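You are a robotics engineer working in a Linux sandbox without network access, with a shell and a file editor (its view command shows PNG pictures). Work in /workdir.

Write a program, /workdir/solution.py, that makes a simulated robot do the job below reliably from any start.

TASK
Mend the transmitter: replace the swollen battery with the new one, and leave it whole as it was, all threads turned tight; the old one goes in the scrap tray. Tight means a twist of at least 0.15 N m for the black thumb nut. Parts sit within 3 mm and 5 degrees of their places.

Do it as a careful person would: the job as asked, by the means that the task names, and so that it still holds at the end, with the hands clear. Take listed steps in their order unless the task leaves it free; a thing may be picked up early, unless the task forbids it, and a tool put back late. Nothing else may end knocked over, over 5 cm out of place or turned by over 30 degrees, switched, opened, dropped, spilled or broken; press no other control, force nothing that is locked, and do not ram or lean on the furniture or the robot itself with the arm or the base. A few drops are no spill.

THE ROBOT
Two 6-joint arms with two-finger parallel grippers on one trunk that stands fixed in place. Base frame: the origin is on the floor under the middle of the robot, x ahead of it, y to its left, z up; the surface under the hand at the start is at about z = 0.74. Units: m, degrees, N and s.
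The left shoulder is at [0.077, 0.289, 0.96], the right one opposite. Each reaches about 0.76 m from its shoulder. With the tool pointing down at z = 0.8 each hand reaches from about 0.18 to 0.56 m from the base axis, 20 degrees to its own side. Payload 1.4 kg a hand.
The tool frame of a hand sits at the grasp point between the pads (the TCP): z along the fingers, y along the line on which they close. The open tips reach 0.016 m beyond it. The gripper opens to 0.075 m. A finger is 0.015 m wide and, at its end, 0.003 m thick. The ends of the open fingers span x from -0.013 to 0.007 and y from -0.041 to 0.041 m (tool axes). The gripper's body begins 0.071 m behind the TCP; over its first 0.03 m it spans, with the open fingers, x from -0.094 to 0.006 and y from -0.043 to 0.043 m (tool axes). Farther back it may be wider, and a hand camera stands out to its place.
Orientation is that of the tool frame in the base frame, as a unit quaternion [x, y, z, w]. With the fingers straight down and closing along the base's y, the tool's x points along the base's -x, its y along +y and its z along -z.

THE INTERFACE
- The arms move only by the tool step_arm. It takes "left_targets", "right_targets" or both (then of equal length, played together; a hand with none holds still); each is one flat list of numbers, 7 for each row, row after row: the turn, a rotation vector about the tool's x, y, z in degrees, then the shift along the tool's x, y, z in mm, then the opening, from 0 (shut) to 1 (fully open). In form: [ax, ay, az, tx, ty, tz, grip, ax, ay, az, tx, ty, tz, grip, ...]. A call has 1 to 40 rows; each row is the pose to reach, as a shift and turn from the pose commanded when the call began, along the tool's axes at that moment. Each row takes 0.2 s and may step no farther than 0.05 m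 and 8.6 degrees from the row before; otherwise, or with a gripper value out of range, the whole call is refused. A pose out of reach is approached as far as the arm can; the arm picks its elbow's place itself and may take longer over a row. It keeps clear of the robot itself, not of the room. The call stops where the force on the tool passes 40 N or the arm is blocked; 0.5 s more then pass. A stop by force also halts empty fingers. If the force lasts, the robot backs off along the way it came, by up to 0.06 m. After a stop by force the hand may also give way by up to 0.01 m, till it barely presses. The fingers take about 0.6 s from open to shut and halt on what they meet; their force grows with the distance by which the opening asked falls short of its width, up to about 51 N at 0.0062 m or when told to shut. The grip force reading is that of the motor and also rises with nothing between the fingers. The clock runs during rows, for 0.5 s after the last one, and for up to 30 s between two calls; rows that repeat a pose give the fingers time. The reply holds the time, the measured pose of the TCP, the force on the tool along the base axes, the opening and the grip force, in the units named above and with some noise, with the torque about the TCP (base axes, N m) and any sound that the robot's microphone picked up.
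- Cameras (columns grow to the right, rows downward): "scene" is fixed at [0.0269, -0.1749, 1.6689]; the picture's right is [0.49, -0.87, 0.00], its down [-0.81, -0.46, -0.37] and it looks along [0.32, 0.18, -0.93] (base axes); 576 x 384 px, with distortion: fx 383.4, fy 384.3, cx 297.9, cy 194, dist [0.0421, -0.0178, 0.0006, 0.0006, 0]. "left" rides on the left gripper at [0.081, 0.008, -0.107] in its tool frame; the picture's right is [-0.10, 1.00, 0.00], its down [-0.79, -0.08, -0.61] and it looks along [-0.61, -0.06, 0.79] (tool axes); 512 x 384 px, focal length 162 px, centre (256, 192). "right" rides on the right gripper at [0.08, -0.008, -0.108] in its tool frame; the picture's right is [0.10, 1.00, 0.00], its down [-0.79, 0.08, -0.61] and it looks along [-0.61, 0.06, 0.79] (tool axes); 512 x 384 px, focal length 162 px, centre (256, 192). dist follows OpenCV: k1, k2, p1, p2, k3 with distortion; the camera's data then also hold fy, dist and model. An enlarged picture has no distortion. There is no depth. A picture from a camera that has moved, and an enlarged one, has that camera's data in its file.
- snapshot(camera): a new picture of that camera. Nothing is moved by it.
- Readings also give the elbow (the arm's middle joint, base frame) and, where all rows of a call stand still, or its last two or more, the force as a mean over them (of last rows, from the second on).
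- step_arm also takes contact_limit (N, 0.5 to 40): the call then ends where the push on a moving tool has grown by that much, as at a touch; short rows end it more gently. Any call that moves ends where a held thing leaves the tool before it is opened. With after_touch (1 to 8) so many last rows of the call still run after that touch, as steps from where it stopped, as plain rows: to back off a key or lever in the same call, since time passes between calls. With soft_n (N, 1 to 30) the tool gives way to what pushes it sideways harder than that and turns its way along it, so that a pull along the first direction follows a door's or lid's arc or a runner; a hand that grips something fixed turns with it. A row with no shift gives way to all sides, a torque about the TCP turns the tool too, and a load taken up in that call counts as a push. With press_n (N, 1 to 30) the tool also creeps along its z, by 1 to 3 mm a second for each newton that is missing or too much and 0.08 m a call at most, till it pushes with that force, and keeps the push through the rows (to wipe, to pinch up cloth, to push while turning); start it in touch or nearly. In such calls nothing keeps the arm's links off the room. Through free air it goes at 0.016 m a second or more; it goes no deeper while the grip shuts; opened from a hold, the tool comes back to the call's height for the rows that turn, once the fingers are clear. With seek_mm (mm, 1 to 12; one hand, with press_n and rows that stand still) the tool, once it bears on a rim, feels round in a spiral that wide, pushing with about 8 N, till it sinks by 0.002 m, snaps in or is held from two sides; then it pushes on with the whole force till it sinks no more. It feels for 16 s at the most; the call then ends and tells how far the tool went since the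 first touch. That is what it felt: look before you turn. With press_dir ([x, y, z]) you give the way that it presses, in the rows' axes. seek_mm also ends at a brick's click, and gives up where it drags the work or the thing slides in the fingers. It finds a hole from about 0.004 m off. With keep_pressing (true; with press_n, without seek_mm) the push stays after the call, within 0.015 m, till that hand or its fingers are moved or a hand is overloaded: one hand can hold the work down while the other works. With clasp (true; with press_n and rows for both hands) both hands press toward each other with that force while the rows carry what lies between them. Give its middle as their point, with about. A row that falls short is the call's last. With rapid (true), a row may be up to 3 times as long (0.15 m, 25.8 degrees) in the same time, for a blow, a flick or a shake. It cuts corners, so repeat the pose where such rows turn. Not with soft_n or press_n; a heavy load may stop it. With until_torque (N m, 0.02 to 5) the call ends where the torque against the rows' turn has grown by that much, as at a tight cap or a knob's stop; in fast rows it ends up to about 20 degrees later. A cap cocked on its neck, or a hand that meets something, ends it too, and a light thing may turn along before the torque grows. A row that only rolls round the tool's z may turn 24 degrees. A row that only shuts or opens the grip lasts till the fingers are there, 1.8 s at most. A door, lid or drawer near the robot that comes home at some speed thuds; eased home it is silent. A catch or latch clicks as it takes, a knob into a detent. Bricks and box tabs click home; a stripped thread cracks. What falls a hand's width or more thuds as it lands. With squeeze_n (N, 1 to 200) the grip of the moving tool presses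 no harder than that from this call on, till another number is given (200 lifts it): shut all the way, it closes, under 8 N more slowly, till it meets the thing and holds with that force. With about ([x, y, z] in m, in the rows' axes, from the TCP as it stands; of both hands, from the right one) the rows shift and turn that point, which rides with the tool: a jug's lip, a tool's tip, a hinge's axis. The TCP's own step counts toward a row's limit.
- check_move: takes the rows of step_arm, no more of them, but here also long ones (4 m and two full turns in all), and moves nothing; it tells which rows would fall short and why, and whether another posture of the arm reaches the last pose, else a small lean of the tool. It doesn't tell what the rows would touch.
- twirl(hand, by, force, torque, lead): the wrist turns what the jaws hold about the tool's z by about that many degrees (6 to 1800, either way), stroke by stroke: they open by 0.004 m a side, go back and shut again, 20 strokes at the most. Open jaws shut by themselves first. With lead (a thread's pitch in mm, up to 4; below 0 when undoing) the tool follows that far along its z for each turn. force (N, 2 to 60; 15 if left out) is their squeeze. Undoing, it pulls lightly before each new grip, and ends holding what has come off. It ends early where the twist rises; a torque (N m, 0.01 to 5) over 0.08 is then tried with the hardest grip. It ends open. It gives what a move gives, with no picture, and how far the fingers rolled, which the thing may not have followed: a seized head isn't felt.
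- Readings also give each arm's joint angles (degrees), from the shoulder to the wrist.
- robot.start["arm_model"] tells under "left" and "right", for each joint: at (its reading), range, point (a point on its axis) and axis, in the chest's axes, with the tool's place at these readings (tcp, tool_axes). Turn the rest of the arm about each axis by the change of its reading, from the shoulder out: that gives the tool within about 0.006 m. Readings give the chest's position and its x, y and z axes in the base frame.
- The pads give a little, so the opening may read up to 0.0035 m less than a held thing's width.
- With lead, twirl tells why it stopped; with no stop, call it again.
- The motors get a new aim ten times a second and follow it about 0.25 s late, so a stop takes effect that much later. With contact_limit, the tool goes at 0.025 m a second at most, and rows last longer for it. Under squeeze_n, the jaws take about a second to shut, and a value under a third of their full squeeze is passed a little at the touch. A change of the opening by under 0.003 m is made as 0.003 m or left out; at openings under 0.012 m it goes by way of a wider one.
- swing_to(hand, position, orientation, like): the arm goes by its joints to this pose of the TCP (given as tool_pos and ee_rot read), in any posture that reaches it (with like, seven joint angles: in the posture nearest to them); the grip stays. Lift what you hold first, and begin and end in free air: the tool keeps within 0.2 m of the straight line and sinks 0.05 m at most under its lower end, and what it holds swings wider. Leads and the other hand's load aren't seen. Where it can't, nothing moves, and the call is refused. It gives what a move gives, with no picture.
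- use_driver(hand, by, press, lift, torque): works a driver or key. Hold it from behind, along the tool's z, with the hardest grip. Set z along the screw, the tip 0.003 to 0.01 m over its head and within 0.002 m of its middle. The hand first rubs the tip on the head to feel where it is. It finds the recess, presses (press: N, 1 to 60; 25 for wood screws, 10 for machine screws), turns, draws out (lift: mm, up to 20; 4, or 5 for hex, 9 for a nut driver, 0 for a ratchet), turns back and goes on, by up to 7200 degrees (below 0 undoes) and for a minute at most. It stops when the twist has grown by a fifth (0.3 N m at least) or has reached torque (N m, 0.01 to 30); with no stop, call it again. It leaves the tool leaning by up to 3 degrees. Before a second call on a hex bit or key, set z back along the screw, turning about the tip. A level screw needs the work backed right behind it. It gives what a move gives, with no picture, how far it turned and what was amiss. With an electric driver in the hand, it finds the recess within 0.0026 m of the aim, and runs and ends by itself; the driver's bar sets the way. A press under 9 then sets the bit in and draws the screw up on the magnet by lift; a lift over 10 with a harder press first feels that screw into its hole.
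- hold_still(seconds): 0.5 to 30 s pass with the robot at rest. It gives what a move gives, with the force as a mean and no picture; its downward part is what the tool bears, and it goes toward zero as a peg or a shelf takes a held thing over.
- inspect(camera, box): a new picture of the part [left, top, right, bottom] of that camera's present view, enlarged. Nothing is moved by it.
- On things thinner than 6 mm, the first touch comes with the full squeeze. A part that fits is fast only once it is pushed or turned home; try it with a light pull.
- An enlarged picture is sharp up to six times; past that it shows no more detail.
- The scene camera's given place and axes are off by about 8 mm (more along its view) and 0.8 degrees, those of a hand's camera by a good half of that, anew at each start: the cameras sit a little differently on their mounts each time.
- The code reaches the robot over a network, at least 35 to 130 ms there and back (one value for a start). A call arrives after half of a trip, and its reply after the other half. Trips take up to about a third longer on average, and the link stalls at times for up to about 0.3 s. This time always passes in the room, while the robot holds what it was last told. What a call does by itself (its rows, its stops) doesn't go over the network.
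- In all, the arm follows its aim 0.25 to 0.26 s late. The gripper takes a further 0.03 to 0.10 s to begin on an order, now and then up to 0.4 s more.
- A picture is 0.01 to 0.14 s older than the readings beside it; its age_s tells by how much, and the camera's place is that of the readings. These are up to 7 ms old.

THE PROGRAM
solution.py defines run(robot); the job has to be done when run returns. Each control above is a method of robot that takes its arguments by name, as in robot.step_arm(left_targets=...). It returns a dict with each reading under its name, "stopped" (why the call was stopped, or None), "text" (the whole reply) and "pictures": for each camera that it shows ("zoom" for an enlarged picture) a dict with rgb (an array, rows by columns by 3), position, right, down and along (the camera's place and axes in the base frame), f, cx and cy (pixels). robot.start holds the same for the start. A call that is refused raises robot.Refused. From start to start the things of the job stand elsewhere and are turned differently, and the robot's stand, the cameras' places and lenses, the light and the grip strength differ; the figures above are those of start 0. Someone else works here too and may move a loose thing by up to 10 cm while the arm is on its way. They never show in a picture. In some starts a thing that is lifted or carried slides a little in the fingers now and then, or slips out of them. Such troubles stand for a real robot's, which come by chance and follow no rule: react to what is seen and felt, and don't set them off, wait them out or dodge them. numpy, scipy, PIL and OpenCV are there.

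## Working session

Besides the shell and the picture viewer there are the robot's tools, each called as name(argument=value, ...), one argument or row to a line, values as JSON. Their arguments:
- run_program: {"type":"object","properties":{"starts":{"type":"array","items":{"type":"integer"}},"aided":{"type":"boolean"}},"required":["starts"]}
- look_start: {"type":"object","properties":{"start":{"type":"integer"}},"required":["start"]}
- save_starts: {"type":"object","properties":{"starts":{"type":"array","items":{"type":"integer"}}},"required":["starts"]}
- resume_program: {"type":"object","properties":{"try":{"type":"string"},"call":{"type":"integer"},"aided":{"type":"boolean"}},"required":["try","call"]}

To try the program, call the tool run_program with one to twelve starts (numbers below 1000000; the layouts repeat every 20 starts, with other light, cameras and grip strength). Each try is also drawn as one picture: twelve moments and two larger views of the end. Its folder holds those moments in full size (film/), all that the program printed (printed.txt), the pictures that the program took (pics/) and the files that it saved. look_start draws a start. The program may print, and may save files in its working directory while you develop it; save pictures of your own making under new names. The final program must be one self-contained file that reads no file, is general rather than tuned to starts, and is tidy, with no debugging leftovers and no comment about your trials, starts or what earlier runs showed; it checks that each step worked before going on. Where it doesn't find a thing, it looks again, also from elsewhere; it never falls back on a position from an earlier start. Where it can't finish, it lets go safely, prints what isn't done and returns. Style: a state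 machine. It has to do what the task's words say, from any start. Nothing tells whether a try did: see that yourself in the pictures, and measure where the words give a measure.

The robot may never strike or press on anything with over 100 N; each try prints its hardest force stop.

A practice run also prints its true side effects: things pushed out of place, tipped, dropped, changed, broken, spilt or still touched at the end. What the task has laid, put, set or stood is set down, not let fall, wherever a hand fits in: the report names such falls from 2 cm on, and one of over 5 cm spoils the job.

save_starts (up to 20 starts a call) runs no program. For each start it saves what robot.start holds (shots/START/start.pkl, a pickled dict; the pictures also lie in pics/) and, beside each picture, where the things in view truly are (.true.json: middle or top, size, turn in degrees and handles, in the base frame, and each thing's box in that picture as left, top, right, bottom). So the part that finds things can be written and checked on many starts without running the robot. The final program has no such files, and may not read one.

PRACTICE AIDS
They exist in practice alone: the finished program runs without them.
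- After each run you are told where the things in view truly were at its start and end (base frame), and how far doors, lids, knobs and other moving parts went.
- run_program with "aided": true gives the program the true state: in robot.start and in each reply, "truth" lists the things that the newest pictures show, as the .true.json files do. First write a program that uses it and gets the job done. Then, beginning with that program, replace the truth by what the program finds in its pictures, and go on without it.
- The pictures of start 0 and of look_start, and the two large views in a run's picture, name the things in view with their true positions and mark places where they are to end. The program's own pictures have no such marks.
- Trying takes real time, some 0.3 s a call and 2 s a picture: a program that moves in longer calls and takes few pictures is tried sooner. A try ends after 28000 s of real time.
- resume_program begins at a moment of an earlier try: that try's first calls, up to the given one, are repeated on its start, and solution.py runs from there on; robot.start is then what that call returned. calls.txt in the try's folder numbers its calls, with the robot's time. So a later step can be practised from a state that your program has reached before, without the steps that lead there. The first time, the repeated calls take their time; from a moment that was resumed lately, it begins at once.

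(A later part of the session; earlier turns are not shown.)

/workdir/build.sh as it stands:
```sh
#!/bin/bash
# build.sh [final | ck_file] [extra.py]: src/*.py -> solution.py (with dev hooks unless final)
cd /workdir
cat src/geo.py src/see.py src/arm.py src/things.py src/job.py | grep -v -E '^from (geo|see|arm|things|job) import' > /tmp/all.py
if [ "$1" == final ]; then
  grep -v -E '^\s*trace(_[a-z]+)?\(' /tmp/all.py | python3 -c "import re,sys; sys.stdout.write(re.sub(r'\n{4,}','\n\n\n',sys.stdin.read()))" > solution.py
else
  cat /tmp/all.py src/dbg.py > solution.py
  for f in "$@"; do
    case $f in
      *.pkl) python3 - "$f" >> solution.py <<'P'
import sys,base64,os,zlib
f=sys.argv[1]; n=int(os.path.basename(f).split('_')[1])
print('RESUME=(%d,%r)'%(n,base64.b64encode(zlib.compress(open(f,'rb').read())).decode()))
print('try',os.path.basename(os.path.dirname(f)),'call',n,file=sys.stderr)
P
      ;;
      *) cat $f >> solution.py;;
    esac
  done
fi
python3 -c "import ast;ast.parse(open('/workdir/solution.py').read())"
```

```bash
cd /workdir && cat src/arm.py
```

```text
from see import *


# ---------------------------------------------------------------- an arm

OPEN, TIPS = 75.0, 16.0
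HAND = np.array([44.0, 0.0, 166.3])    # from the wrist's centre to the TCP, in the tool's axes
MOUNT = (160, 865)                     # the front and the top of the plate that carries the arms
WRIST, UPPER_ARM, FOREARM, SHOULDER = 74.0, 264.0, 252.24, 20.0
LOWEST = np.array([-140, -88, 0, -88, -88, -118])
HIGHEST = np.array([140, 118, 161, 88, 88, 118])
STIFFNESS = np.array([80, 80, 80, 10, 10, 10])    # N m per radian
FRICTION = np.array([0.22, 0.65, 0.48, 0.36, 0.3, 0.38])    # how far an aim must lead a joint to move it
SUBSETS = np.array(list(itertools.product((False, True), repeat=6)))


def finger_shape(width):
    shape = Shape()
    for side in (-1, 1):
        corners = np.array([[-26.4, 0.2, -12], [-6.7, 0.2, 16], [6.5, 0.2, 16], [6.5, 2.75, 16], [6.5, 7.65, -11.5], [6.5, 17.4, -35]])
        corners[:, 1] = side * (width / 2 + corners[:, 1])
        shape.edge(corners[::-side], -LIGHT, 1.5, closed=False)
    return shape


def hand_solids(width):
    solids = [solid(at_height(box(-44, 0, 104, 130), -200, -66))]
    for side in (-1, 1):
        for levels in (((17, -7.5, 3.6), (-11.5, -28, 8.5)), ((-11.5, -28, 8.5), (-70, -85, 34))):
            solids.append(solid([(x, side * (width / 2 + y), z) for z, back, thick in levels for x in (back, 7.3) for y in (-0.6, thick)]))
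    return solids


def hand_points(width):
    """The points of fingers, body and camera that would touch something first."""
    half = [(0, width / 2 + 3, 16), (6.5, width / 2 + 8, -12), (-27, width / 2 + 8, -12), (-37, width / 2 + 10, -23),
            (-55, width / 2 + 15, -42), (6.5, width / 2 + 18, -38), (6, 45, -68), (-45, 45, -70), (-94, 45, -71), (-94, 15, -71),
            (-100, 45, -150), (50, 15, -115), (80, 22, -90), (108, 22, -110)]
    return np.array([(x, side * y, z) for x, y, z in half for side in (-1, 1)])


class Arm:
    """One arm with its camera.

    Its joints are the base's turn, shoulder, elbow, and the wrist's pitch, swing and roll. `read` is
    the tool's pose by the motors, `tool` the same corrected by what the camera saw. The aims sent to
    the motors lead each joint by its friction, which is learnt on the way."""

    def __init__(self, robot, side, top):
        self.robot, self.side, self.top = robot, side, top
        points = np.array(robot.start['arm_model'][side]['point']) + robot.start['chest position']
        self.base = 1000 * np.append(points[0, :2], points[1, 2])
        self.lean, self.lift = np.eye(3), 0.0
        self.band = np.array([-FRICTION, FRICTION])
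        self.grip, self.load, self.held, self.heard, self.halt = OPEN, None, None, '', ''
        self.note(robot.start)
        self.aim = self.q
        self.mount, self.mount_quality = inv(self.read) @ View(robot.start['pictures'][side]).told, 0.5

    def note(self, reply):
        self.reply = reply
        self.heard += ''.join(line for line in reply['text'].splitlines() if line.startswith('heard'))
        self.width = 1000 * reply[self.side + '_grip_width']
        read = pose(Rotation.from_quat(reply[self.side + '_ee_rot']).as_matrix(), 1000 * np.array(reply[self.side + '_tool_pos']))
        way = np.sign(self.base[1])
        q = np.delete(reply[self.side + '_joint angles'], 2) * (-way, 1, 1, 1, way, way) - (0, 0, 13.76, 0, 90 * way, 0)
        T, J = self.forward(q), self.jacobian(q)    # joints and pose are both rounded: blend them
        self.q = q + np.linalg.solve(J.T @ J + np.eye(6), J.T @ np.r_[read[:3, 3] - T[:3, 3], turn_of(read @ inv(T))])
        self.read = self.forward(self.q)

    # Kinematics.

    def forward(self, q):
        base, shoulder, elbow, pitch, swing, roll = q
        angles = np.array([shoulder, shoulder + elbow, shoulder + elbow + pitch - 166.24])
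        lengths, a = np.array([UPPER_ARM, FOREARM, -WRIST]), np.radians(angles)
        place = SHOULDER + lengths @ np.sin(a), 0, lengths @ np.cos(a)
        wrist = pose(turn([0, angles[2], 0]) @ turn([swing, 0, 0]) @ turn([0, 0, roll]), place)
        return flat(*self.base, base) @ wrist @ DOWN @ pose(None, HAND)

    def inverse(self, T):
        """The joints for a pose or a stack of poses; the elbow is negative where it is out of reach."""
        w = T[..., :3, 3] - T[..., :3, :3] @ HAND - self.base
        base = np.arctan2(w[..., 1], w[..., 0])
        R = (flat(0, 0, 0, -np.degrees(base)) @ T @ DOWN)[..., :3, :3]
        pitch = np.arctan2(R[..., 0, 2], R[..., 2, 2])
        x, z = np.hypot(w[..., 0], w[..., 1]) - SHOULDER + WRIST * np.sin(pitch), w[..., 2] + WRIST * np.cos(pitch)
        cosine = (x ** 2 + z ** 2 - UPPER_ARM ** 2 - FOREARM ** 2) / (2 * UPPER_ARM * FOREARM)
        elbow = np.arccos(cosine.clip(-1, 1)) - (cosine - 1).clip(0)
        shoulder = np.arctan2(x, z) - np.arctan2(FOREARM * np.sin(elbow), UPPER_ARM + FOREARM * np.cos(elbow))
        return np.degrees(np.stack([base, shoulder, elbow, pitch - shoulder - elbow + np.radians(166.24),
                                    -np.arcsin(R[..., 1, 2].clip(-1, 1)), np.arctan2(R[..., 1, 0], R[..., 1, 1])], -1))

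    def jacobian(self, q):
        T = self.forward(q)
        moved = [self.forward(q + 0.01 * d) for d in np.eye(6)]
        return 100 * np.array([np.r_[M[:3, 3] - T[:3, 3], turn_of(M @ inv(T))] for M in moved]).T

    def bearing(self, T):
        return np.degrees(np.arctan2(T[..., 1, 3] - self.base[1], T[..., 0, 3] - self.base[0]))

    def leaning(self, T):
        """The turn by which the tool truly differs from its reading at T."""
        R = flat(0, 0, 0, self.bearing(T))[..., :3, :3]
        return R @ self.lean @ np.swapaxes(R, -1, -2)

    def true(self, read):
        return pose(self.leaning(read) @ read[:3, :3], read[:3, 3] + (0, 0, self.lift))

    @property
    def tool(self):
        return self.true(self.read)

    @property
    def eye(self):
        return self.tool @ self.mount

    def joints_for(self, T):
        read = raised(T, -self.lift)
        read[..., :3, :3] = np.swapaxes(self.leaning(T), -1, -2) @ T[..., :3, :3]
        return self.inverse(read)

    def spare(self, T, joints=slice(6)):
        """How far the joints are from their ends at T; a stretched elbow counts as one."""
        q = self.joints_for(T)
        return np.minimum((q - LOWEST) * (1, 1, 0.3, 1, 1, 1), HIGHEST - q)[..., joints].min(-1)

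    def level(self, seen, height):
        """Correct lean and lift from a level thing at that height, seen at this pose by the camera."""
        R = turn([0, 0, self.bearing(self.read)])
        self.lean = R.T @ turn(np.degrees(np.cross((self.eye @ seen)[:3, 2], [0, 0, 1]))) @ R @ self.lean
        self.lift += height - (self.eye @ seen)[2, 3]

    # Motion.

    def send(self, aims, grips=None, **options):
        """Play joint aims, a row for each or more where they lie far apart. False if it was stopped."""
        rows, last, pace = [], self.aim, 3 if options.get('rapid') else 1
        for q, grip in zip(aims, grips or [self.grip] * len(aims)):
            q = q.clip(LOWEST + (1, 1, 3, 1, 1, 1), HIGHEST - 1)
            D = inv(self.forward(last)) @ self.forward(q)
            n = int(max(np.linalg.norm(turn_of(D)) / 8.2, np.linalg.norm(D[:3, 3]) / 46) / pace) + 1
            rows += [(last + (q - last) * k / n, grip) for k in range(1, n + 1)]
            last = q
        for k in range(0, len(rows), 40):
            origin, numbers, before = inv(self.forward(self.aim)), [], (self.aim, self.grip)
            for self.aim, self.grip in rows[k:k + 40]:
                D = origin @ self.forward(self.aim)
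                numbers += [float(x) for x in (*turn_of(D), *D[:3, 3], self.grip / OPEN)]
            try:
                self.note(self.robot.step_arm(**{self.side + '_targets': numbers}, **options))
            except self.robot.Refused as refusal:
                self.aim, self.grip = before
                raise Trouble(f'a move was refused: {refusal}')
            trace_move(self)
            if self.reply['stopped'] or 'out of reach' in self.reply['text']:
                self.halt = self.reply['stopped'] or ('too near the body' if "robot's body" in self.reply['text'] else 'out of reach')
                self.rest()
                return False
        return True

    def rest(self):
        """Set the motors' aim to the present pose. After a stop it is not known, and rows count from it."""
        self.aim = self.q
        with contextlib.suppress(self.robot.Refused):
            self.note(self.robot.swing_to(hand=self.side, position=(self.read[:3, 3] / 1000).tolist(),
                                          orientation=Rotation.from_matrix(self.read[:3, :3]).as_quat().tolist(),
                                          like=self.reply[self.side + '_joint angles']))

    def give(self, q, push):
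        """How far the aims must lead the joints for the tool to push with that force and torque."""
        return np.degrees(self.jacobian(q).T @ (np.array(push) * ([0.18 / np.pi] * 3 + [1] * 3)) / STIFFNESS)

    def aims_for(self, route, push=None):
        """Aims that take the joints along the route while the tool pushes with that force and torque."""
        q, lead, aims = self.q, (self.aim - self.q).clip(*self.band), []
        for goal in route:
            lead = np.where(goal - q > 0.015, self.band[1], np.where(goal - q < -0.015, self.band[0], lead))
            q = goal
            aims.append(q + lead + (0 if push is None else self.give(q, push)))
        return aims

    def route(self, poses):
        if self.spare(poses).min() < 0.5:
            raise Trouble(f'the {self.side} arm cannot reach {poses[-1][:3, 3].round()}')
        return list(self.joints_for(poses))

    def play(self, aims, **options):
        whole = self.send(aims, **options)
        if self.has_lost_load():
            raise Trouble(f'the {self.load.name} has left the fingers')
        if not whole:
            raise Trouble(f'the {self.side} arm was stopped: {self.halt}')

    def go(self, route, learn=0.0, push=None, **options):
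        start, aims = self.q, self.aims_for(route, push)
        self.play(aims + aims[-1:] * (learn > 0), **options)
        last = route[-1] - ([start] + route)[-2]
        way, middle, half = np.sign(last) * (np.abs(last) > 0.015), self.band.mean(0), (self.band[1] - self.band[0]) / 2
        surprise = learn * np.abs(way) * (self.aim - self.q - middle - way * half).clip(-3 * FRICTION, 3 * FRICTION)
        wider = (half + way * surprise / 2).clip(0.5 * FRICTION, 2 * FRICTION)
        self.band = (middle + surprise + way * (half - wider)).clip(-0.6, 0.6) + [-wider, wider]

    def move(self, goal, step=20.0, **options):
        self.go(self.route(line(self.tool, goal, step)), **options)

    def nudge(self, goal, learn=0.55):
        """A fine move. Each joint that moves adds an error, more so when it turns back: use the best few."""
        weights = np.array([1, 1, 0.6, 0.7, 0.7, 1.1])
        J = self.jacobian(self.q) * weights[:, None]
        wanted = J @ (self.route(goal[None])[0] - self.q)
        lead, options = self.aim - self.q - self.band.mean(0), []
        for subset in SUBSETS:
            d = np.linalg.lstsq(J * subset + 0.0, wanted, rcond=1e-4)[0] * subset
            scatter = np.linalg.norm(J, axis=0) * FRICTION * np.where(d * lead > 0, 0.06, 0.2) * subset
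            options.append((np.sum((J @ d - wanted) ** 2) + np.sum(scatter ** 2) + 0.3 * np.sum(d.clip(-1, 1) ** 2), d))
        d = min(options, key=lambda option: option[0])[1]
        if d.any():
            self.go([self.q + d / 2, self.q + d], learn)
        return d.any()

    def creep(self, change, ease=True):
        """Take up the slack of the joints that are to change, and move their aims on. The others hold best when eased."""
        way = np.sign(change)
        lead = np.maximum(way * (self.aim - self.q), way * self.band.mean(0) + 0.3 * (self.band[1] - self.band[0]))
        self.play([np.where(way == 0, self.q + self.band.mean(0) if ease else self.aim, self.q + way * lead + change)])

    def dip(self, depth):
        """Go down by the shoulder alone, which cannot stray from its arc, till the tool is that deep or is borne."""
        goal, step = self.read[2, 3] - depth, -1.8 / self.jacobian(self.q)[2, 1]
        for k in range(int(depth) + 5):
            if self.read[2, 3] > goal and (self.aim - self.q)[1] < self.band[1, 1] + 0.8:
                self.creep(np.array([0, step, 0, 0, 0, 0]), ease=k == 0)

    def settle(self, goal, within=0.8):
        for _ in range(4):
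            shift, angle = (goal - self.tool)[:3, 3] * (1, 1, 0.7), turn_of(goal @ inv(self.tool))
            if shift[2] < -1.5 and self.support() > 8:
                raise Trouble(f'the {self.side} hand is held up by something')
            if (np.linalg.norm(shift) < within and np.linalg.norm(angle) < 1.2 * within) or not self.nudge(goal):
                return

    def post(self, bearing, radius=300, height=280):
        """A pose high above the table; the bearing counts away from the other arm."""
        return flat(*self.base[:2], TABLE, bearing * np.sign(self.base[1])) @ flat(radius, 0, height) @ pose(turn([0, -10, 0])) @ DOWN

    def travel(self, goal, height):
        """Go to the goal by way of that height, in an arc round the arm's base that keeps a load level."""
        step, ends = 28 if self.load else 42, (self.tool, goal)
        a, b = (np.array([np.linalg.norm(T[:2, 3] - self.base[:2]), self.bearing(T), T[2, 3], self.joints_for(T)[[0, 5]].sum()])
                for T in ends)
        slants = [flat(0, 0, 0, -yaw) @ pose(T[:3, :3]) for T, yaw in zip(ends, (a[3], b[3]))]
        change = turn_of(slants[1] @ inv(slants[0]))
        n = int(max(np.linalg.norm((goal - self.tool)[:3, 3]) / step, np.hypot(b[3] - a[3], np.linalg.norm(change)) / 7)) + 2
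        arc = []
        for k in np.linspace(0, 1, n + 1):
            k -= np.sin(2 * np.pi * k) / 12
            radius, bearing, z, yaw = a + (b - a) * k
            place = flat(*self.base[:2], max(z, height), bearing) @ flat(radius, 0, 0, yaw - bearing)
            arc.append(place @ pose(turn(k * change)) @ slants[0])
        arc = self.drawn_in(raised(arc, (height - 26 - apply(np.array(arc), self.outline())[..., 2].min(1)).clip(0)))
        self.go(self.route(np.concatenate([line(self.tool, arc[0], step), arc[1:], line(arc[-1], goal, step / 2)])), learn=0.3)

    def rise(self, height):
        """Go straight up to that height; if the robot's body was in the way, go away from it first."""
        if self.halt == 'too near the body':
            self.move(flat(25, 0, 0) @ self.tool, 10)
        self.halt = ''
        self.move(self.drawn_in(raised(self.tool, max(0, height - self.tool[2, 3]))[None])[0], 10)

    def outline(self):
        """The outermost points of the hand and its load."""
        return np.vstack([hand_points(self.grip)] + ([apply(self.held, self.load.corners())] if self.load else []))

    def drawn_in(self, path):
        """The path, drawn in towards the arm's base where it is out of reach or meets something tall."""
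        points, depths = self.outline(), np.arange(0, 250, 3.0)

        def drawn(depth):
            moved = path + 0 * depth[..., None, None]
            moved[..., :3, 3] -= flat(0, 0, 0, self.bearing(path))[:, :3, 0] * depth[..., None]
            return moved

        choices = drawn(depths[:, None] + np.zeros(len(path)))
        needed = depths[((self.spare(choices, slice(1, 4)) > 3) & (self.top.room(apply(choices, points)) > 15)).argmax(0)]
        steps = np.arange(len(path))
        return drawn((needed - 30 * (np.abs(steps - steps[:, None]) - 1).clip(0)).max(1))

    def touch_down(self, most):
        """Sink in small steps till the tool is borne. False if it meets nothing within that depth."""
        heights = [np.inf, self.read[2, 3]]
        for _ in range(int(most / 3) + 2):
            lead, step = self.aim - self.q, self.inverse(raised(self.read, -3)) - self.q
            lead = np.where(step > 0.015, np.maximum(lead, self.band[1]), np.where(step < -0.015, np.minimum(lead, self.band[0]), lead))
            self.play([self.q + lead + step])
            heights.append(self.read[2, 3])
            if heights[-3] - heights[-1] < 1.6 or self.support() > 15:
                return True
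        return False

    def press(self, force):
        """Push straight down from where the tool is, and ease off again."""
        self.send(self.aims_for([self.q], (0, 0, -force, 0, 0, 0)) * 2)
        self.send(self.aims_for([self.q]))

    def support(self):
        """The upward force on the tool, in N."""
        return self.reply[self.side + '_ft_force'][2]

    def twist(self):
        """The torque against a clockwise turn of the hand, in N m."""
        return self.reply[self.side + '_wrist_torque'][2]

    def spin(self):
        """How far the upright hand is turned, anticlockwise."""
        return self.q[0] + self.q[5]

    # The fingers.

    def jaws(self, order, width, **options):
        """Give the fingers an order, with the arm at ease, and wait till they have come to that width."""
        aim = self.q + (self.aim - self.q).clip(*self.band)
        for _ in range(4):
            self.send([aim] * 3, [self.grip, self.grip, order], **options)
            if abs(self.width - width) < 1.8:
                break

    def open(self, width):
        self.jaws(width, width)

    def shut(self, thing):
        self.heard = ''
        self.jaws(0, thing.width_in_hand, squeeze_n=thing.squeeze)
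        if abs(self.width - thing.width_in_hand) > 3:
            raise Trouble(f'the fingers have missed the {thing.name}')

    def has_lost_load(self):
        return self.load is not None and self.width < self.load.width_in_hand - 3.5

    # The camera.

    def picture(self, points=None, margin=10):
        """The whole view, or the part that holds these points enlarged."""
        if points is None:
            return View(self.robot.snapshot(camera=self.side)['pictures'][self.side])
        P = apply(inv(self.eye), points)
        uv = P[:, :2] / np.maximum(P[:, 2:], 20) * 162 + (256, 192)
        low, high = (uv.min(0) - margin).clip(0, (512, 384)), (uv.max(0) + margin).clip(0, (512, 384))
        half = min(256, max((high[0] - low[0]) / 2, (high[1] - low[1]) * 2 / 3, 44)) * np.array([1, 0.75])
        middle = ((low + high) / 2).clip(half, (512, 384) - half)
        corners = [int(round(x)) for x in (*(middle - half), *(middle + half))]
        return View(self.robot.inspect(camera=self.side, box=corners)['pictures']['zoom'])

    def covers(self, thing=None):
        """What hides a thing from the camera: the hand and its load."""
        back = inv(self.mount)
        return [(hand_solids(self.width), back)] + ([(self.load.cover, back @ self.held)] if self.load not in (None, thing) else [])

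    def calibrate(self):
        """Find where the camera truly sits from the outline of the fingers."""
        shape = finger_shape(self.width)
        view = self.picture(apply(self.tool, shape.points), 16)
        T, quality = fit(view, shape, inv(self.mount), (), (15, 15, 15, 0.6, 0.6, 0.6), (40, 30, 20, 14, 10, 7, 5, 3, 3))
        trace('calibrate', self.side, quality)
        if quality > self.mount_quality:
            self.mount, self.mount_quality = inv(T), quality
```

```bash
cd /workdir && cat src/things.py; cat x/stop5.py
```

```text
from arm import *


# ---------------------------------------------------------------- the things

STICKS, STUDS = [(-58, 16), (58, 16)], [(-62, -40), (62, -40)]
RIM = box(0, 0, 190, 130, 23.6, 4)
LUG = box(0, -2.5, 15, 14)
ANY = 99.0


def grasp(x, y, z, yaw, tilt=0, sideways=0):
    """The tool's pose with the fingertips at a point. A positive tilt lowers the camera."""
    return flat(x, y, z, yaw) @ pose(turn([sideways, 0, 0]) @ turn([0, -tilt, 0])) @ DOWN @ pose(None, (0, 0, -TIPS))


def turned(profile):
    """The corners of a round body with these radii at these heights."""
    return np.vstack([at_height(disc(0, 0, radius), z) for radius, z in profile])


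def plate_shape():
    shape = Shape().loop(RIM, 5, WHITE, 4).loop(box(0, 27.9, 47.8, 33.8), 5, -LIGHT)
    shape.loop(box(0, -32, 43.2, 18.3), 5, -np.array([0, 0.3, 0.7]))
    for x in range(-18, 19, 6):
        shape.loop(box(x, -55, 1.85, 7.9), 5, -LIGHT, 4)
    for x, y in STICKS:
        shape.loop(disc(x, y, 21.9), 5, -LIGHT)
    return shape.block(LUG, 5, 23)


def housing_shape():
    shape = Shape().loop(RIM, 34, WHITE, 4).loop(box(0, 0, 183.5, 123.6, 20.3, 4), 34, -LIGHT, 4)
    for x, y in STICKS:
        shape.body(-LIGHT, 3, at_height(box(x, y, 36, 36, 3, 2), 6.6, 26.8))
    for x, y, w, h in ((0, 63.5, 150, 2.5), (0, -63.5, 150, 2.5), (93.5, 0, 2.5, 90), (-93.5, 0, 2.5, 90)):
        shape.block(box(x, y, w, h), 0, 33.5)
    return shape


def board_shape():
    shape = Shape().loop(box(0, 0, 56.1, 117, 3, 2), 1.7, GREEN).loop(box(0, 28, 40.25, 26.3), 16, LIGHT, 2)
    return shape.block(box(0, 28, 45, 31), 2, 15.5).block(box(0, -32, 40, 16), 4, 18)


def battery_shape():
    return Shape().loop(box(0, 26.9, 33.2, 13.2), 18, RED, 2)


class Thing:
    """Something that is looked at. Its place is 'loose', 'seat', 'tray' or 'hand'."""

    middle = (0, 0)                   # of its outline
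    doubt = (ANY, ANY, 8, 5, 5, ANY)  # of its pose before a look
    yaws = range(0, 360, 6)           # that look different
    patch_span = 16                   # how far its middle may be from that of its colour
    sight = 250                       # within which it shows how the camera leans
    pose, place, spot = None, 'loose', None
    lie, lies = 0, (0,)               # by how much it is toppled, and may be
    righting = np.eye(4)              # its pose, over a level place, when it is let go there

    def lay(self, lie):
        self.lie = lie

    def is_itself(self, view, seen):
        """Whether what has its outline in a picture also has its colour."""
        return True

    def dots(self):
        """Points all over the underside, as it is when upright."""
        axes = [middle + np.linspace(-size, size, size // 40 + 2) / 2 for middle, size in zip(self.middle, type(self).size)]
        return np.array(list(itertools.product(*axes, [0])))

    def corners(self, margin=0):
        return at_height(box(*self.middle, self.size[0] + 2 * margin, self.size[1] + 2 * margin), 0, self.size[2])

    def distance(self, T, points):
        """How far the points are from the outline of the thing at T."""
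        beyond = np.abs(apply(inv(T), points)[..., :2] - self.middle) - np.array(self.size[:2]) / 2
        return np.linalg.norm(beyond.clip(0), axis=-1)


class Tray(Thing):
    name, size, floor = 'scrap tray', (130, 110, 28), 4
    colour, patch, patch_span = 'red', (14000, 14), 30    # area and height of what shows that colour
    shape = Shape().body(RED, 4, at_height(box(0, 0, 130, 110, 8), 0, 28)).block(box(0, 0, 104, 114), -2, 4)    # hides the label's edge
    doubt, yaws, sight = (ANY, ANY, 8, 1.5, 1.5, ANY), range(0, 180, 6), 0


class Part(Thing):
    """Something that is handled. It has a seat in the transmitter and engages `entry` above it."""

    place, fast, squeeze, snaps = 'seat', True, 30, False
    unsure, silent = False, False     # whether it may be upside down; whether it failed to snap
    play = 0.7                        # how far its keys may miss their marks as it goes in
    sunk, slack = 0, 3                # how high it rests before it is made fast, and how much higher it may seem
    aside = 0                         # how far off its seat it is held for the camera to see past it
    hover, presses = 4.5, 0           # how high over its entry it is aligned; how often it was pressed
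    doubt_in_hand = (5, 5, 5, 5, 5, 5)
    grasps, far_grasps = [], []       # each with its cost; the latter serve only to bring it within reach
    slants = [(20, 0, 0), (-20, 0, 0), (0, 20, 0), (0, -20, 0)]    # how it may lean on something after a fall

    def __init__(self, name, x=0, y=0):
        self.name, self.seat = name, flat(x, y, self.level)
        self.cover, self.depth = [solid(self.corners())], self.size[2]    # the fingers go down that far round it
        self.lay(0)

    @property
    def amiss(self):
        """Whether it is toppled, or may be."""
        return self.lie or self.unsure


class Round(Part):
    keys, slants, sight = np.zeros((1, 3)), [], 0
    doubt_in_hand, opening, play, hover = (1, 1, 1.5, 1, 1, 0.1), 38, 0.5, 3.5

    def lay(self, lie):
        """Take the form of the upright or the toppled part. Its frame stays level; it topples towards x."""
        T = pose(turn([0, lie, 0])) @ flat(0, 0, -self.size[2] / 2)
        middle = -apply(T, np.vstack(self.upright.bodies[0][2]))[:, 2].min()
        self.lie, self.shape = lie, Shape().add(self.upright, raised(T, middle))
        self.cover = [solid(piece) for piece in self.shape.bodies[0][2]]
        self.doubt, self.yaws = ((ANY, ANY, 3, 1, 2, ANY), range(0, 360, 12)) if lie % 180 else ((ANY, ANY, 3, 1, 1, 0.1), (0,))

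        def grip(yaw, tilt=0, sideways=0):
            tips = abs(tilt) / 9 + abs(sideways) / 3
            return flat(0, 0, 0, yaw) @ grasp((middle - tips) * np.tan(np.radians(tilt)), 0, tips, 0, tilt, sideways)

        yaws, rolls = ((0, 180), (0, -20, 20)) if lie % 180 else (range(0, 360, 30), (0,))
        self.far_grasps = [(grip(yaw, tilt, roll), 25 * (lie > 0) + tilt / 3 + abs(roll))
                           for yaw in yaws for tilt in (0, 18, 34) for roll in rolls if lie or tilt]
        self.grasps = [(grip(0, -30), 0), (grip(180, 42), 0)] if lie else [(grip(yaw), 0) for yaw in yaws]
        self.righting = pose(turn([0, -72, 0]), (0, 0, 17)) @ flat(0, 0, -middle) if lie else np.eye(4)


class Knob(Round):
    size, level, entry, width_in_hand = (25, 25, 18), 41, 11, 23.5
    colour, patch, lies = 'blue', (700, 12), (0, 83, 180)
    upright = Shape().body(BLUE, 1.5, turned([(11.35, 0), (11.35, 15.5)]), turned([(12.5, 15.5), (12.5, 16.5), (9.5, 18)]))
    upright.loop(disc(0, 0, 3)[::-1], 0, -LIGHT).block(disc(0, 0, 10), 0.3, 15)
    sunk, slack, snaps, ground, squeeze, forces = 1, 4, True, -2, 25, (8, 14, 20, 26)


class Nut(Round):
    size, level, entry, width_in_hand = (23, 23, 14), 39, 13, 21.2
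    colour, patch, lies = 'black', (550, 9), (0, 90)
    upright = Shape().body(-LIGHT, 1.5, turned([(11.15, 3.8), (11.15, 13)]), turned([(6, 0), (6, 3.8)]))
    sunk, slack, squeeze, full_turn, turned = 4.8, 3.5, 28, 2200, 0
    low_views = flat(0, 0, 0, np.arange(0, 360, 15)) @ grasp(0, 0, 6, 0, 41) @ pose(None, (0, 0, -15))

    def is_itself(self, view, seen):
        return view.share('blue', apply(seen, at_height(disc(0, 0, 5), 9, 13))) < 0.6

    @staticmethod
    def top_width(view, T):
        """How wide the nut near T shows against the table just short of its top, in a look from low down."""
        middle = apply(T, (0, 0, 7))
        across, up = np.meshgrid(np.arange(-30, 30, 0.25), np.arange(-20, 30, 0.25))
        uv = view.project(middle) + np.dstack([across, up]) * view.f / middle[2]
        light = cv2.blur(sample(view.smooth(0.6), uv).sum(2), (72, 24))
        row, column = np.unravel_index(np.where(np.maximum(np.abs(across), np.abs(up)) < 14, light, np.inf).argmin(), light.shape)
        widths = sample((~view.mask('table')).astype(np.uint8), uv)[row:, column - 54:column + 54].sum(1) / 4
        return widths[(widths < 3).argmax() - 7]


class Plate(Part):
    size, level, entry, width_in_hand, opening, squeeze = (190, 130, 23), 34, 18, 15.3, 30, 200
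    colour, patch, patch_span = 'white', (18000, 5), 45
    shape, keys = plate_shape(), at_height(STUDS, 0)
    grasps, aside, slack = [(grasp(0, -2.5, 9.5, 90, 20), 0)], 30, 4.5
    far_grasps = [(grasp(0, -2.5, 9.5, yaw, tilt), 20) for yaw in range(0, 360, 90) for tilt in (0, 20)]

    def __init__(self, name):
        super().__init__(name)
        self.cover = [solid(at_height(RIM * 1.015, -0.5, 5.5))]


class Board(Part):
    size, level, entry, width_in_hand, opening = (56, 117, 18), 26, 8, 45.3, 58
    colour, patch, patch_span = 'green', (3500, 2), 30
    shape, keys = board_shape(), at_height([(12, -53), (-22, 53)], 0)
    grasps = [(grasp(0, 28, 4 + tilt / 8, 90, tilt), tilt / 4) for tilt in (0, 8, 16)]
    far_grasps = [(grasp(0, 28, 4 + tilt / 8, yaw, tilt), 15 + tilt / 4) for yaw in (90, 270) for tilt in (0, 16, 30)]


class Pad(Part):
    size, level, entry, width_in_hand, opening, squeeze = (46, 24, 17), 27.7, 5, 42.9, 56, 10
    colour, patch = 'orange', (1200, 10)
    shape = Shape().body(ORANGE, 2, at_height(box(0, 0, 46.3, 24.25), 0, 3.5), at_height(box(0, 0, 40, 15, 1), 3.5, 15.3))
    doubt, yaws, sight = (ANY, ANY, 2, 2, 2, ANY), range(0, 180, 6), 0
    keys = at_height(box(0, 0, 46, 24), 0)
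    grasps = [(grasp(0, 0, 6, yaw, tilt), tilt / 4) for yaw in (90, 270) for tilt in (0, 15)]


class Battery(Part):
    size, level, entry = (36, 70, 18), 5, 8
    keys, snaps, ground, play, sunk, forces = at_height(box(0, 0, 26, 50), 0), True, 0, 0.85, 1, (16, 22, 28)
    lies = {0: (0, 0, 0), 180: (180, 0, 0), 90: (90, 0, 0), 270: (0, 90, 0)}    # upright, upside down, on its end, on its side
    case = np.vstack([at_height(box(0, 0, 34, 68), 0, 18), at_height(box(0, 0, 36, 70, 1.5, 1), 1, 17)])
    plain = [(grasp(0, 0, 5 + tilt / 10, yaw, tilt), tilt / 4) for yaw in (90, 270) for tilt in (0, 12, 24)]
    leaning_back = [(grasp(0, 0, 6.2, yaw, -12), 3) for yaw in (90, 270)]
    stretching = [(grasp(0, -way * y, 7, 90 * way, tilt), tilt / 3)
                  for way in (1, -1) for y, tilt in ((8, 28), (14, 33), (20, 37), (22, 42))]
    stretching += [(grasp(0, 0, 8 + tilt / 15, yaw, tilt, sideways), 20 + tilt / 4)
                   for yaw in (90, 270) for tilt in (0, 12, 24) for sideways in (-14, 14)]

    def lay(self, lie):
        """Take the form of the upright or the toppled battery. Its frame stays level."""
        kind, R = type(self), turn(self.lies[lie])
        width, _, height = self.size = np.abs(R @ kind.size)
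        self.lie, self.tumble = lie, pose(R, (0, 0, height / 2)) @ flat(0, 0, -9)
        self.patch = kind.patch[0], kind.patch[1] + height / 2 - 9
        self.yaws = range(0, 180 if lie == 180 else 360, 12) if lie else kind.yaws
        self.width_in_hand, self.opening, self.cover = width, width + 16, [solid(self.corners())]
        self.shape = Shape().body(self.contrast, 2, apply(self.tumble, self.case)) if lie else self.upright
        self.grasps = [(raised(grip, height - 18), cost) for grip, cost in self.plain]
        self.far_grasps = self.leaning_back + self.stretching if height < 19 else []

    def is_itself(self, view, seen):
        """Green is the new one. Only the upper face has a red band, at one end."""
        T, core = seen @ self.tumble, apply(seen, at_height(disc(0, 0, 8), self.size[2] - 1, self.size[2] / 2))
        upper = inv(T)[2, 3] > 9
        ends = apply(T, at_height(np.vstack([disc(0, 27, 5), disc(0, -27, 5)]), 18 * upper))
        right_face = view.share('green', ends) < 0.9 if upper else view.share('red', ends) < 0.1
        return right_face and (view.share('green', core) > 0.1) == (self.colour == 'green')


class NewBattery(Battery):
    colour, patch, contrast, place, fast, squeeze = 'green', (2400, 14), LIME, 'loose', False, 200
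    upright = battery_shape().body(LEAF, 2, Battery.case)

    def lay(self, lie):
        """A toppled one is righted by quarter turns towards y, by way of its end."""
        super().lay(lie)
        _, length, height = self.size
        if lie:
            y, z, tilts = (2, 56, (60, -48)) if lie == 90 else (-21, height - 11, (42, -30))
            self.far_grasps = [(grip, cost + 25) for grip, cost in self.grasps + self.far_grasps]
            self.grasps = [(grasp(0, y, z, 90 * np.sign(tilt), tilt), 0) for tilt in tilts]
            self.righting = pose(turn([-90, 0, 0]), (0, 0, length / 2)) @ flat(0, 0, -height / 2)
        else:
            self.grasps, self.far_grasps, self.righting = self.plain + self.leaning_back, self.stretching, np.eye(4)


class OldBattery(Battery):
    colour, patch, contrast, patch_span = 'red', (420, 18), BEIGE, 34
    upright = battery_shape().loop(box(0, 0, 36, 70, 1.5, 1), 17, BEIGE, 3).loop(disc(0, -19.9, 11.2) * (1, 0.91), 19.3, -LIGHT)
    amiss = False                     # it goes to the tray however it lies


class Transmitter(Thing):
    name, size, middle = 'transmitter', (194, 205, 59), (0, 37.5)
    colour, patch, patch_span = 'orange', (800, 42), 42
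    housing = housing_shape()
    posts = [solid(at_height(box(x, y, 6, 6), 0, 52)) for x, y in STICKS + STUDS]
    posts += [solid(at_height(box(x, y, 36, 36), 0, 27)) for x, y in STICKS]
    posts += [solid(at_height(box(x, 102, 12, 76), 0, 26)) for x in (-40, 40)]
    width_in_hand, opening, squeeze, cover = 14.8, 30, 200, []
    grasps = [(grasp(0, -2.5, 43.5, yaw, tilt), tilt / 4) for yaw in range(0, 360, 90) for tilt in (0, 10, 20, 30)]

    def __init__(self):
        self.knobs = [Knob('stick knob', *xy) for xy in STICKS]
        self.nuts = [Nut('thumb nut', *xy) for xy in STUDS]
        self.plate, self.board, self.pad = Plate('face plate'), Board('screen board'), Pad('key pad', 0, -32)
        self.old, self.new = OldBattery('swollen battery'), NewBattery('new battery')
        self.parts = self.knobs + self.nuts + [self.plate, self.pad, self.board, self.old, self.new]

    @property
    def shape(self):
        if self.plate.place != 'seat':
            shape = Shape().add(self.housing, np.eye(4))
            return shape.add(self.board.shape, self.board.seat) if self.board.place == 'seat' else shape
        shape = Shape().add(self.plate.shape, self.plate.seat)
        shape.solids += [part.cover[0] @ inv(part.seat) for part in self.knobs + self.nuts if part.place == 'seat']
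        return shape

    @property
    def solids(self):
        return self.shape.solids + self.posts + [solid(at_height(RIM, 0, 39))] * (self.plate.place == 'seat')

    def clearance(self, points):
        """How far a set of points keeps from the transmitter as it now is."""
        points = apply(inv(self.pose), points)
        return np.min([(points @ planes[:, :3].T + planes[:, 3]).max(-1) for planes in self.solids], 0).min(-1)


class Top:
    """A map of the table's top in cells of 10 mm, each judged from the nearest view of it."""

    CELLS = np.stack(np.meshgrid(np.arange(0, 1000, 10), np.arange(-800, 810, 10), TABLE, indexing='ij'), -1)[:, :, 0]

    def __init__(self):
        self.range = np.full(self.CELLS.shape[:2], 900.0)
        self.bare, self.white = np.zeros((2, *self.range.shape), bool)
        self.to_edge, self.to_tall = self.range.copy(), self.range.copy()

    def note(self, view, eye, covers, transmitter):
        points = apply(inv(eye), self.CELLS)
        distance = np.linalg.norm(points, axis=2)
        seen = view.shows(points.reshape(-1, 3), covers).reshape(distance.shape) & (distance < self.range)
        u, v = view.project(points[seen]).round().astype(int).T
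        self.range[seen], self.bare[seen], self.white[seen] = distance[seen], view.mask('table')[v, u], view.mask('white')[v, u]
        self.white[transmitter.plate.distance(transmitter.pose, self.CELLS) < 50] = False
        bare = cv2.morphologyEx(self.bare.astype(np.uint8), cv2.MORPH_OPEN, np.ones((5, 5)))
        _, patches, stats, _ = cv2.connectedComponentsWithStats(bare)
        top = self.hull(np.isin(patches, 1 + np.flatnonzero(stats[1:, 4] > 150))) * (self.CELLS[..., 0] > MOUNT[0] - 10)
        tall = cv2.morphologyEx((self.white * top).astype(np.uint8), cv2.MORPH_CLOSE, np.ones((7, 7))) * ~self.bare
        tall = cv2.morphologyEx(tall, cv2.MORPH_OPEN, np.ones((5, 5)))
        self.to_edge, self.to_tall = (10 * cv2.distanceTransform(free, cv2.DIST_L2, 5).clip(0, 90) for free in (top, 1 - tall))

    @staticmethod
    def hull(mask):
        filled = np.zeros(mask.shape, np.uint8)
        return cv2.fillConvexPoly(filled, cv2.convexHull(cv2.findNonZero(mask.astype(np.uint8))), 1) if mask.any() else filled

    @staticmethod
    def at(field, points):
        i, j = np.moveaxis((points[..., :2] / 10 + (0.5, 80.5)).astype(int).clip(0, np.array(field.shape) - 1), -1, 0)
        return field[i, j]

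    def room(self, points):
        """How far a set of points keeps from what is tall."""
        return self.at(self.to_tall, points).min(-1)

    def bears(self, points):
        return (self.at(self.to_edge, points) > 0) & (self.at(self.to_tall, points) > 0)

    def block(self, points):
        """Lay nothing more at these points."""
        near = np.linalg.norm(self.CELLS[:, :, None] - points, axis=3).min(2) < 20
        self.to_edge[near] = 1
STOP = lambda job, name: job.troubles >= 5 or job.errands > 30
```

```bash
cd /workdir && ./build.sh x/stop5.py && cat states.sh
```

```text
#!/bin/bash
# states.sh run_prefix: errands and troubles
for d in /workdir/runs/$1*; do echo "--- $(basename $d)"; grep -E "== (approach|slide|report|finish)|^[A-Za-z_ ]+: |Error|##" $d/printed.txt | grep -v -E "heard: (pop|snap)'\]|twist|torque" | sed -E 's/ cpu=[0-9]+//; s/== approach //; s/ +/ /g; s/(stick|thumb|face|screen|key) //; s/ battery//' | cut -c1-${2:-110} | awk '/^ ?[0-9]+ t=/{printf "%s;", $0; next} {print "\n   " $0}'; echo; done
```

run_program(
  starts=[113,143],
  aided=true,
)

```text
start 113: the program ran to its end; ended at 1069 s after 886 calls; force stops 0; side effects: none; picture: runs/047_start113/film.png
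truly, at the start (base frame, m): transmitter housing middle [0.368, 0.163, 0.766], turned -96.0 degrees; screen board middle [0.33, 0.167, 0.774], turned -96.0 degrees; orange key pad middle [0.299, 0.171, 0.776], turned -96.0 degrees; white face plate middle [0.33, 0.167, 0.785], turned -96.0 degrees; new battery middle [0.48, -0.013, 0.749], turned -156.0 degrees; black thumb nut middle [0.297, 0.233, 0.786], turned -96.0 degrees; black thumb nut middle [0.284, 0.11, 0.786], turned -96.0 degrees; blue stick knob middle [0.352, 0.223, 0.79], turned -96.0 degrees; blue stick knob middle [0.34, 0.108, 0.79], turned -96.0 degrees; scrap top [0.268, -0.049, 0.744], turned -91.0 degrees; scrap tray middle [0.268, -0.049, 0.754], turned -91.0 degrees; leaflet middle [0.688, -0.045, 0.873], turned -82.0 degrees
truly, at the end (base frame, m): transmitter housing middle [0.362, 0.165, 0.766], turned -97.0 degrees; screen board middle [0.325, 0.169, 0.774], turned -97.0 degrees; orange key pad middle [0.293, 0.173, 0.776], turned -97.0 degrees; white face plate middle [0.325, 0.169, 0.785], turned -97.0 degrees; black thumb nut middle [0.293, 0.236, 0.786], turned -66.0 degrees; black thumb nut middle [0.277, 0.113, 0.786], turned -52.0 degrees; blue stick knob middle [0.348, 0.225, 0.79], turned -97.0 degrees; blue stick knob middle [0.333, 0.11, 0.79], turned -95.0 degrees; swollen battery middle [0.266, -0.047, 0.753], turned -155.0 degrees; scrap top [0.268, -0.049, 0.744], turned -91.0 degrees; scrap tray middle [0.268, -0.049, 0.754], turned -91.0 degrees
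step_arm ['heard: snap']
 880     . l t1060 [335.0 117.9 796.6 y-120.7 t0.4] F [ 0.4 -1.3 15.3] Mz -0.03 w23.7 lead [-0.21  3.24  2.02 -1.28  4.26  0.68]
 881     . l t1061 [334.7 116.4 797.4 y-120.7 t0.7] F [ 0.5 -0.1  2.5] Mz -0.02 w23.7 lead [-0.2   0.21  0.78 -0.35  0.73  0.51]
        truth blue stick knob [348. 225. 790.] yaw -97.0 tilt 0 rel [-57.8  16.3  50. ]
        truth blue stick knob [333. 110. 790.] yaw -95.0 tilt 2 rel [58.1 15.4 50. ]
 882 == release t=1061 cpu=47 stick knob seat
 883     . l t1062 [334.6 116.7 796.4 y-120.6 t0.8] F [-0.4 -1.   0.6] Mz -0.01 w37.8 lead [-0.26  0.22  0.38  0.16  0.28  0.49]
 884     . l t1064 [334.7 118.1 827.6 y-120.6 t0.9] F [-1.7  0.9 -0.9] Mz 0.02 w37.8 lead [-0.03 -0.75 -0.8   0.52  0.22 -0.04]
 884 == plan t=1064 cpu=47 stick knob seat
 884 == finish t=1064 cpu=47 stick knob seat
 885     . l t1065 [335.4 117.8 828.9 y-120.6 t0.9] F [-0.3 -0.3 -0.4] Mz 0.02 w49.8 lead [-0.03 -0.73 -0.37  0.2   0.22 -0.04]
 886     . l t1069 [267.6 398.0 961.0 y-154.9 t10.1] F [1.7 0.2 0.1] Mz 0.04 w49.8 lead [-0.09 -0.82  0.7   0.44 -0.46 -0.13]
 886 == report t=1069 cpu=47 stick knob seat
The battery is changed and the transmitter is whole.

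start 143: the program ran to its end; ended at 980 s after 669 calls; force stops 0; side effects: rc board is still touched; rc keys is still touched; picture: runs/047_start143/film.png
truly, at the start (base frame, m): transmitter housing middle [0.325, 0.171, 0.766], turned -134.0 degrees; screen board middle [0.298, 0.197, 0.774], turned -134.0 degrees; orange key pad middle [0.275, 0.22, 0.776], turned -134.0 degrees; white face plate middle [0.298, 0.197, 0.785], turned -134.0 degrees; new battery middle [0.597, -0.078, 0.749], turned -121.0 degrees; black thumb nut middle [0.312, 0.27, 0.786], turned -134.0 degrees; black thumb nut middle [0.226, 0.181, 0.786], turned -134.0 degrees; blue stick knob middle [0.35, 0.228, 0.79], turned -134.0 degrees; blue stick knob middle [0.269, 0.145, 0.79], turned -134.0 degrees; scrap top [0.285, -0.17, 0.744], turned -90.0 degrees; scrap tray middle [0.285, -0.17, 0.754], turned -90.0 degrees; leaflet middle [0.63, 0.213, 0.873], turned -85.0 degrees
truly, at the end (base frame, m): transmitter housing middle [0.365, 0.152, 0.766], turned -158.0 degrees; screen board middle [0.341, 0.182, 0.779], turned -165.0 degrees; orange key pad middle [0.331, 0.217, 0.783], turned 15.0 degrees; white face plate middle [0.293, 0.34, 0.752], turned 2.0 degrees; black thumb nut middle [0.439, 0.412, 0.747], turned -43.0 degrees; black thumb nut middle [0.421, 0.528, 0.747], turned -28.0 degrees; blue stick knob middle [0.438, 0.302, 0.749], turned -113.0 degrees; blue stick knob middle [0.437, 0.358, 0.749], turned -178.0 degrees; swollen battery middle [0.286, -0.171, 0.753], turned 166.0 degrees; scrap top [0.285, -0.17, 0.744], turned -90.0 degrees; leaflet middle [0.63, 0.213, 0.873], turned -85.0 degrees; scrap tray middle [0.285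, -0.17, 0.754], turned -90.0 degrees
2.6 y108.5 t1.4] F [-0.3 -0.6  2.1] Mz 0.04 w55.8 lead [ 0.39  1.05 -0.   -0.39 -0.25 -0.28]
 662     . l t966 [338.4 204.7 782.4 y108.7 t1.4] F [-1.4 -0.3  2.4] Mz 0.01 w55.8 lead [ 0.44  0.76  0.01 -0.7  -0.25 -0.49]
 663     . l t967 [338.4 204.8 782.3 y108.6 t1.5] F [-1.3 -0.6  2.6] Mz 0.02 w55.8 lead [ 0.49  0.72  0.01 -0.95 -0.29 -0.55]
 664     . l t969 [338.5 204.9 782.2 y108.7 t1.1] F [-1.4 -0.6  1.7] Mz 0.02 w55.8 lead [ 0.32  0.76 -0.   -1.17  0.03 -0.56]
 665     . l t970 [338.6 205.3 782.2 y108.7 t1.2] F [-1.9 -0.8  2.2] Mz 0.08 w55.8 lead [ 0.32  0.76 -0.04 -1.38  0.73 -0.6 ]
 666     . l t976 [337.3 205.4 782.1 y108.7 t1.2] F [-1.6 -0.5  4.8] Mz -0.02 w51.3 lead [ 0.31  0.73 -0.02 -1.51  0.92 -0.56]
 667     . l t977 [337.3 205.4 782.1 y108.6 t1.2] F [-1.6 -0.1  5.3] Mz -0.04 w51.3 lead [ 0.33  0.72 -0.02 -1.51  0.87 -0.57]
 668     . l t978 [337.3 205.4 782.1 y108.6 t1.2] F [-1.3 -0.8  3.8] Mz -0.04 w51.3 lead [ 0.33  0.72 -0.02 -1.51  0.87 -0.57]
 669     . l t980 [337.3 205.5 782.1 y108.7 t1.2] F [-1.  -0.1  4.2] Mz -0.04 w51.3 lead [ 0.31  0.72 -0.02 -1.51  0.87 -0.57]
pick: the fingers have missed the key pad
 669 == recover t=980 cpu=118 key pad table
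STOPPED
```

```bash
cd /workdir && ./states.sh 047_start 160; cat show.sh
```

```text
--- 047_start113
 26 t=46 knob table; 49 t=72 knob table; 72 t=98 nut table; 145 t=224 nut table;
    216 ## step_arm ['stopped in row 17 (left hand): the held thing left the tool; the commanded pose is now the measured one']

   carry: the nut has left the fingers
 224 t=362 nut table; 253 t=398 plate table; 273 t=423 board table; 294 t=449 swollen tray; 319 t=477 new table; 345 t=519 new seat; 387 t=563 board seat; 440 t=602 plate seat; 487 t=640 nut seat; 578 t=696 nut seat; 652 t=813 nut seat; 702 t=852 nut seat; 776 t=977 knob seat; 833 t=1020 knob seat;
    884 == finish t=1064 knob seat

    886 == report t=1069 knob seat

--- 047_start143

    27 == slide t=47 None
 40 t=62 knob table; 68 t=97 knob table; 92 t=130 nut table; 193 t=300 nut table; 267 t=438 plate table; 286 t=472 board table;
    295 ## step_arm ['stopped in row 6 (left hand): the held thing left the tool; the commanded pose is now the measured one']

   carry: the board has left the fingers
 303 t=503 board table; 320 t=530 swollen tray; 348 t=563 new table; 371 t=600 new seat; 422 t=648 board seat; 466 t=685 pad seat; 471 t=688 pad table; 476 t=697 pad table; 481 t=708 pad seat; 486 t=723 pad table; 492 t=739 pad table;
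   pick: the fingers have missed the pad
 518 t=784 pad table; 521 t=794 pad table; 524 t=798 pad table; 529 t=803 pad table;
    541 ## step_arm ['stopped in row 3 (left hand): the held thing left the tool; the commanded pose is now the measured one']

   lift: the left arm was stopped: stopped in row 3 (left hand): the held thing left the tool; the commanded pose is now the measured one
 553 t=839 pad table; 556 t=852 pad table; 581 t=884 pad seat;
   release: the pad is not where it was
 652 t=953 pad table;
   pick: the fingers have missed the pad

#!/bin/bash
# show.sh run_dir from to [width]: compact log
awk -v a=$2 -v b=$3 '{ if ($1 ~ /^[0-9]+$/) n=$1; if (n>=a && n<=b) print }' /workdir/runs/$1/printed.txt | sed -E 's/ +/ /g; s/ lead \[.*//; s/ lean \[.*//; s/\[ /[/g' | cut -c1-${4:-130}
```

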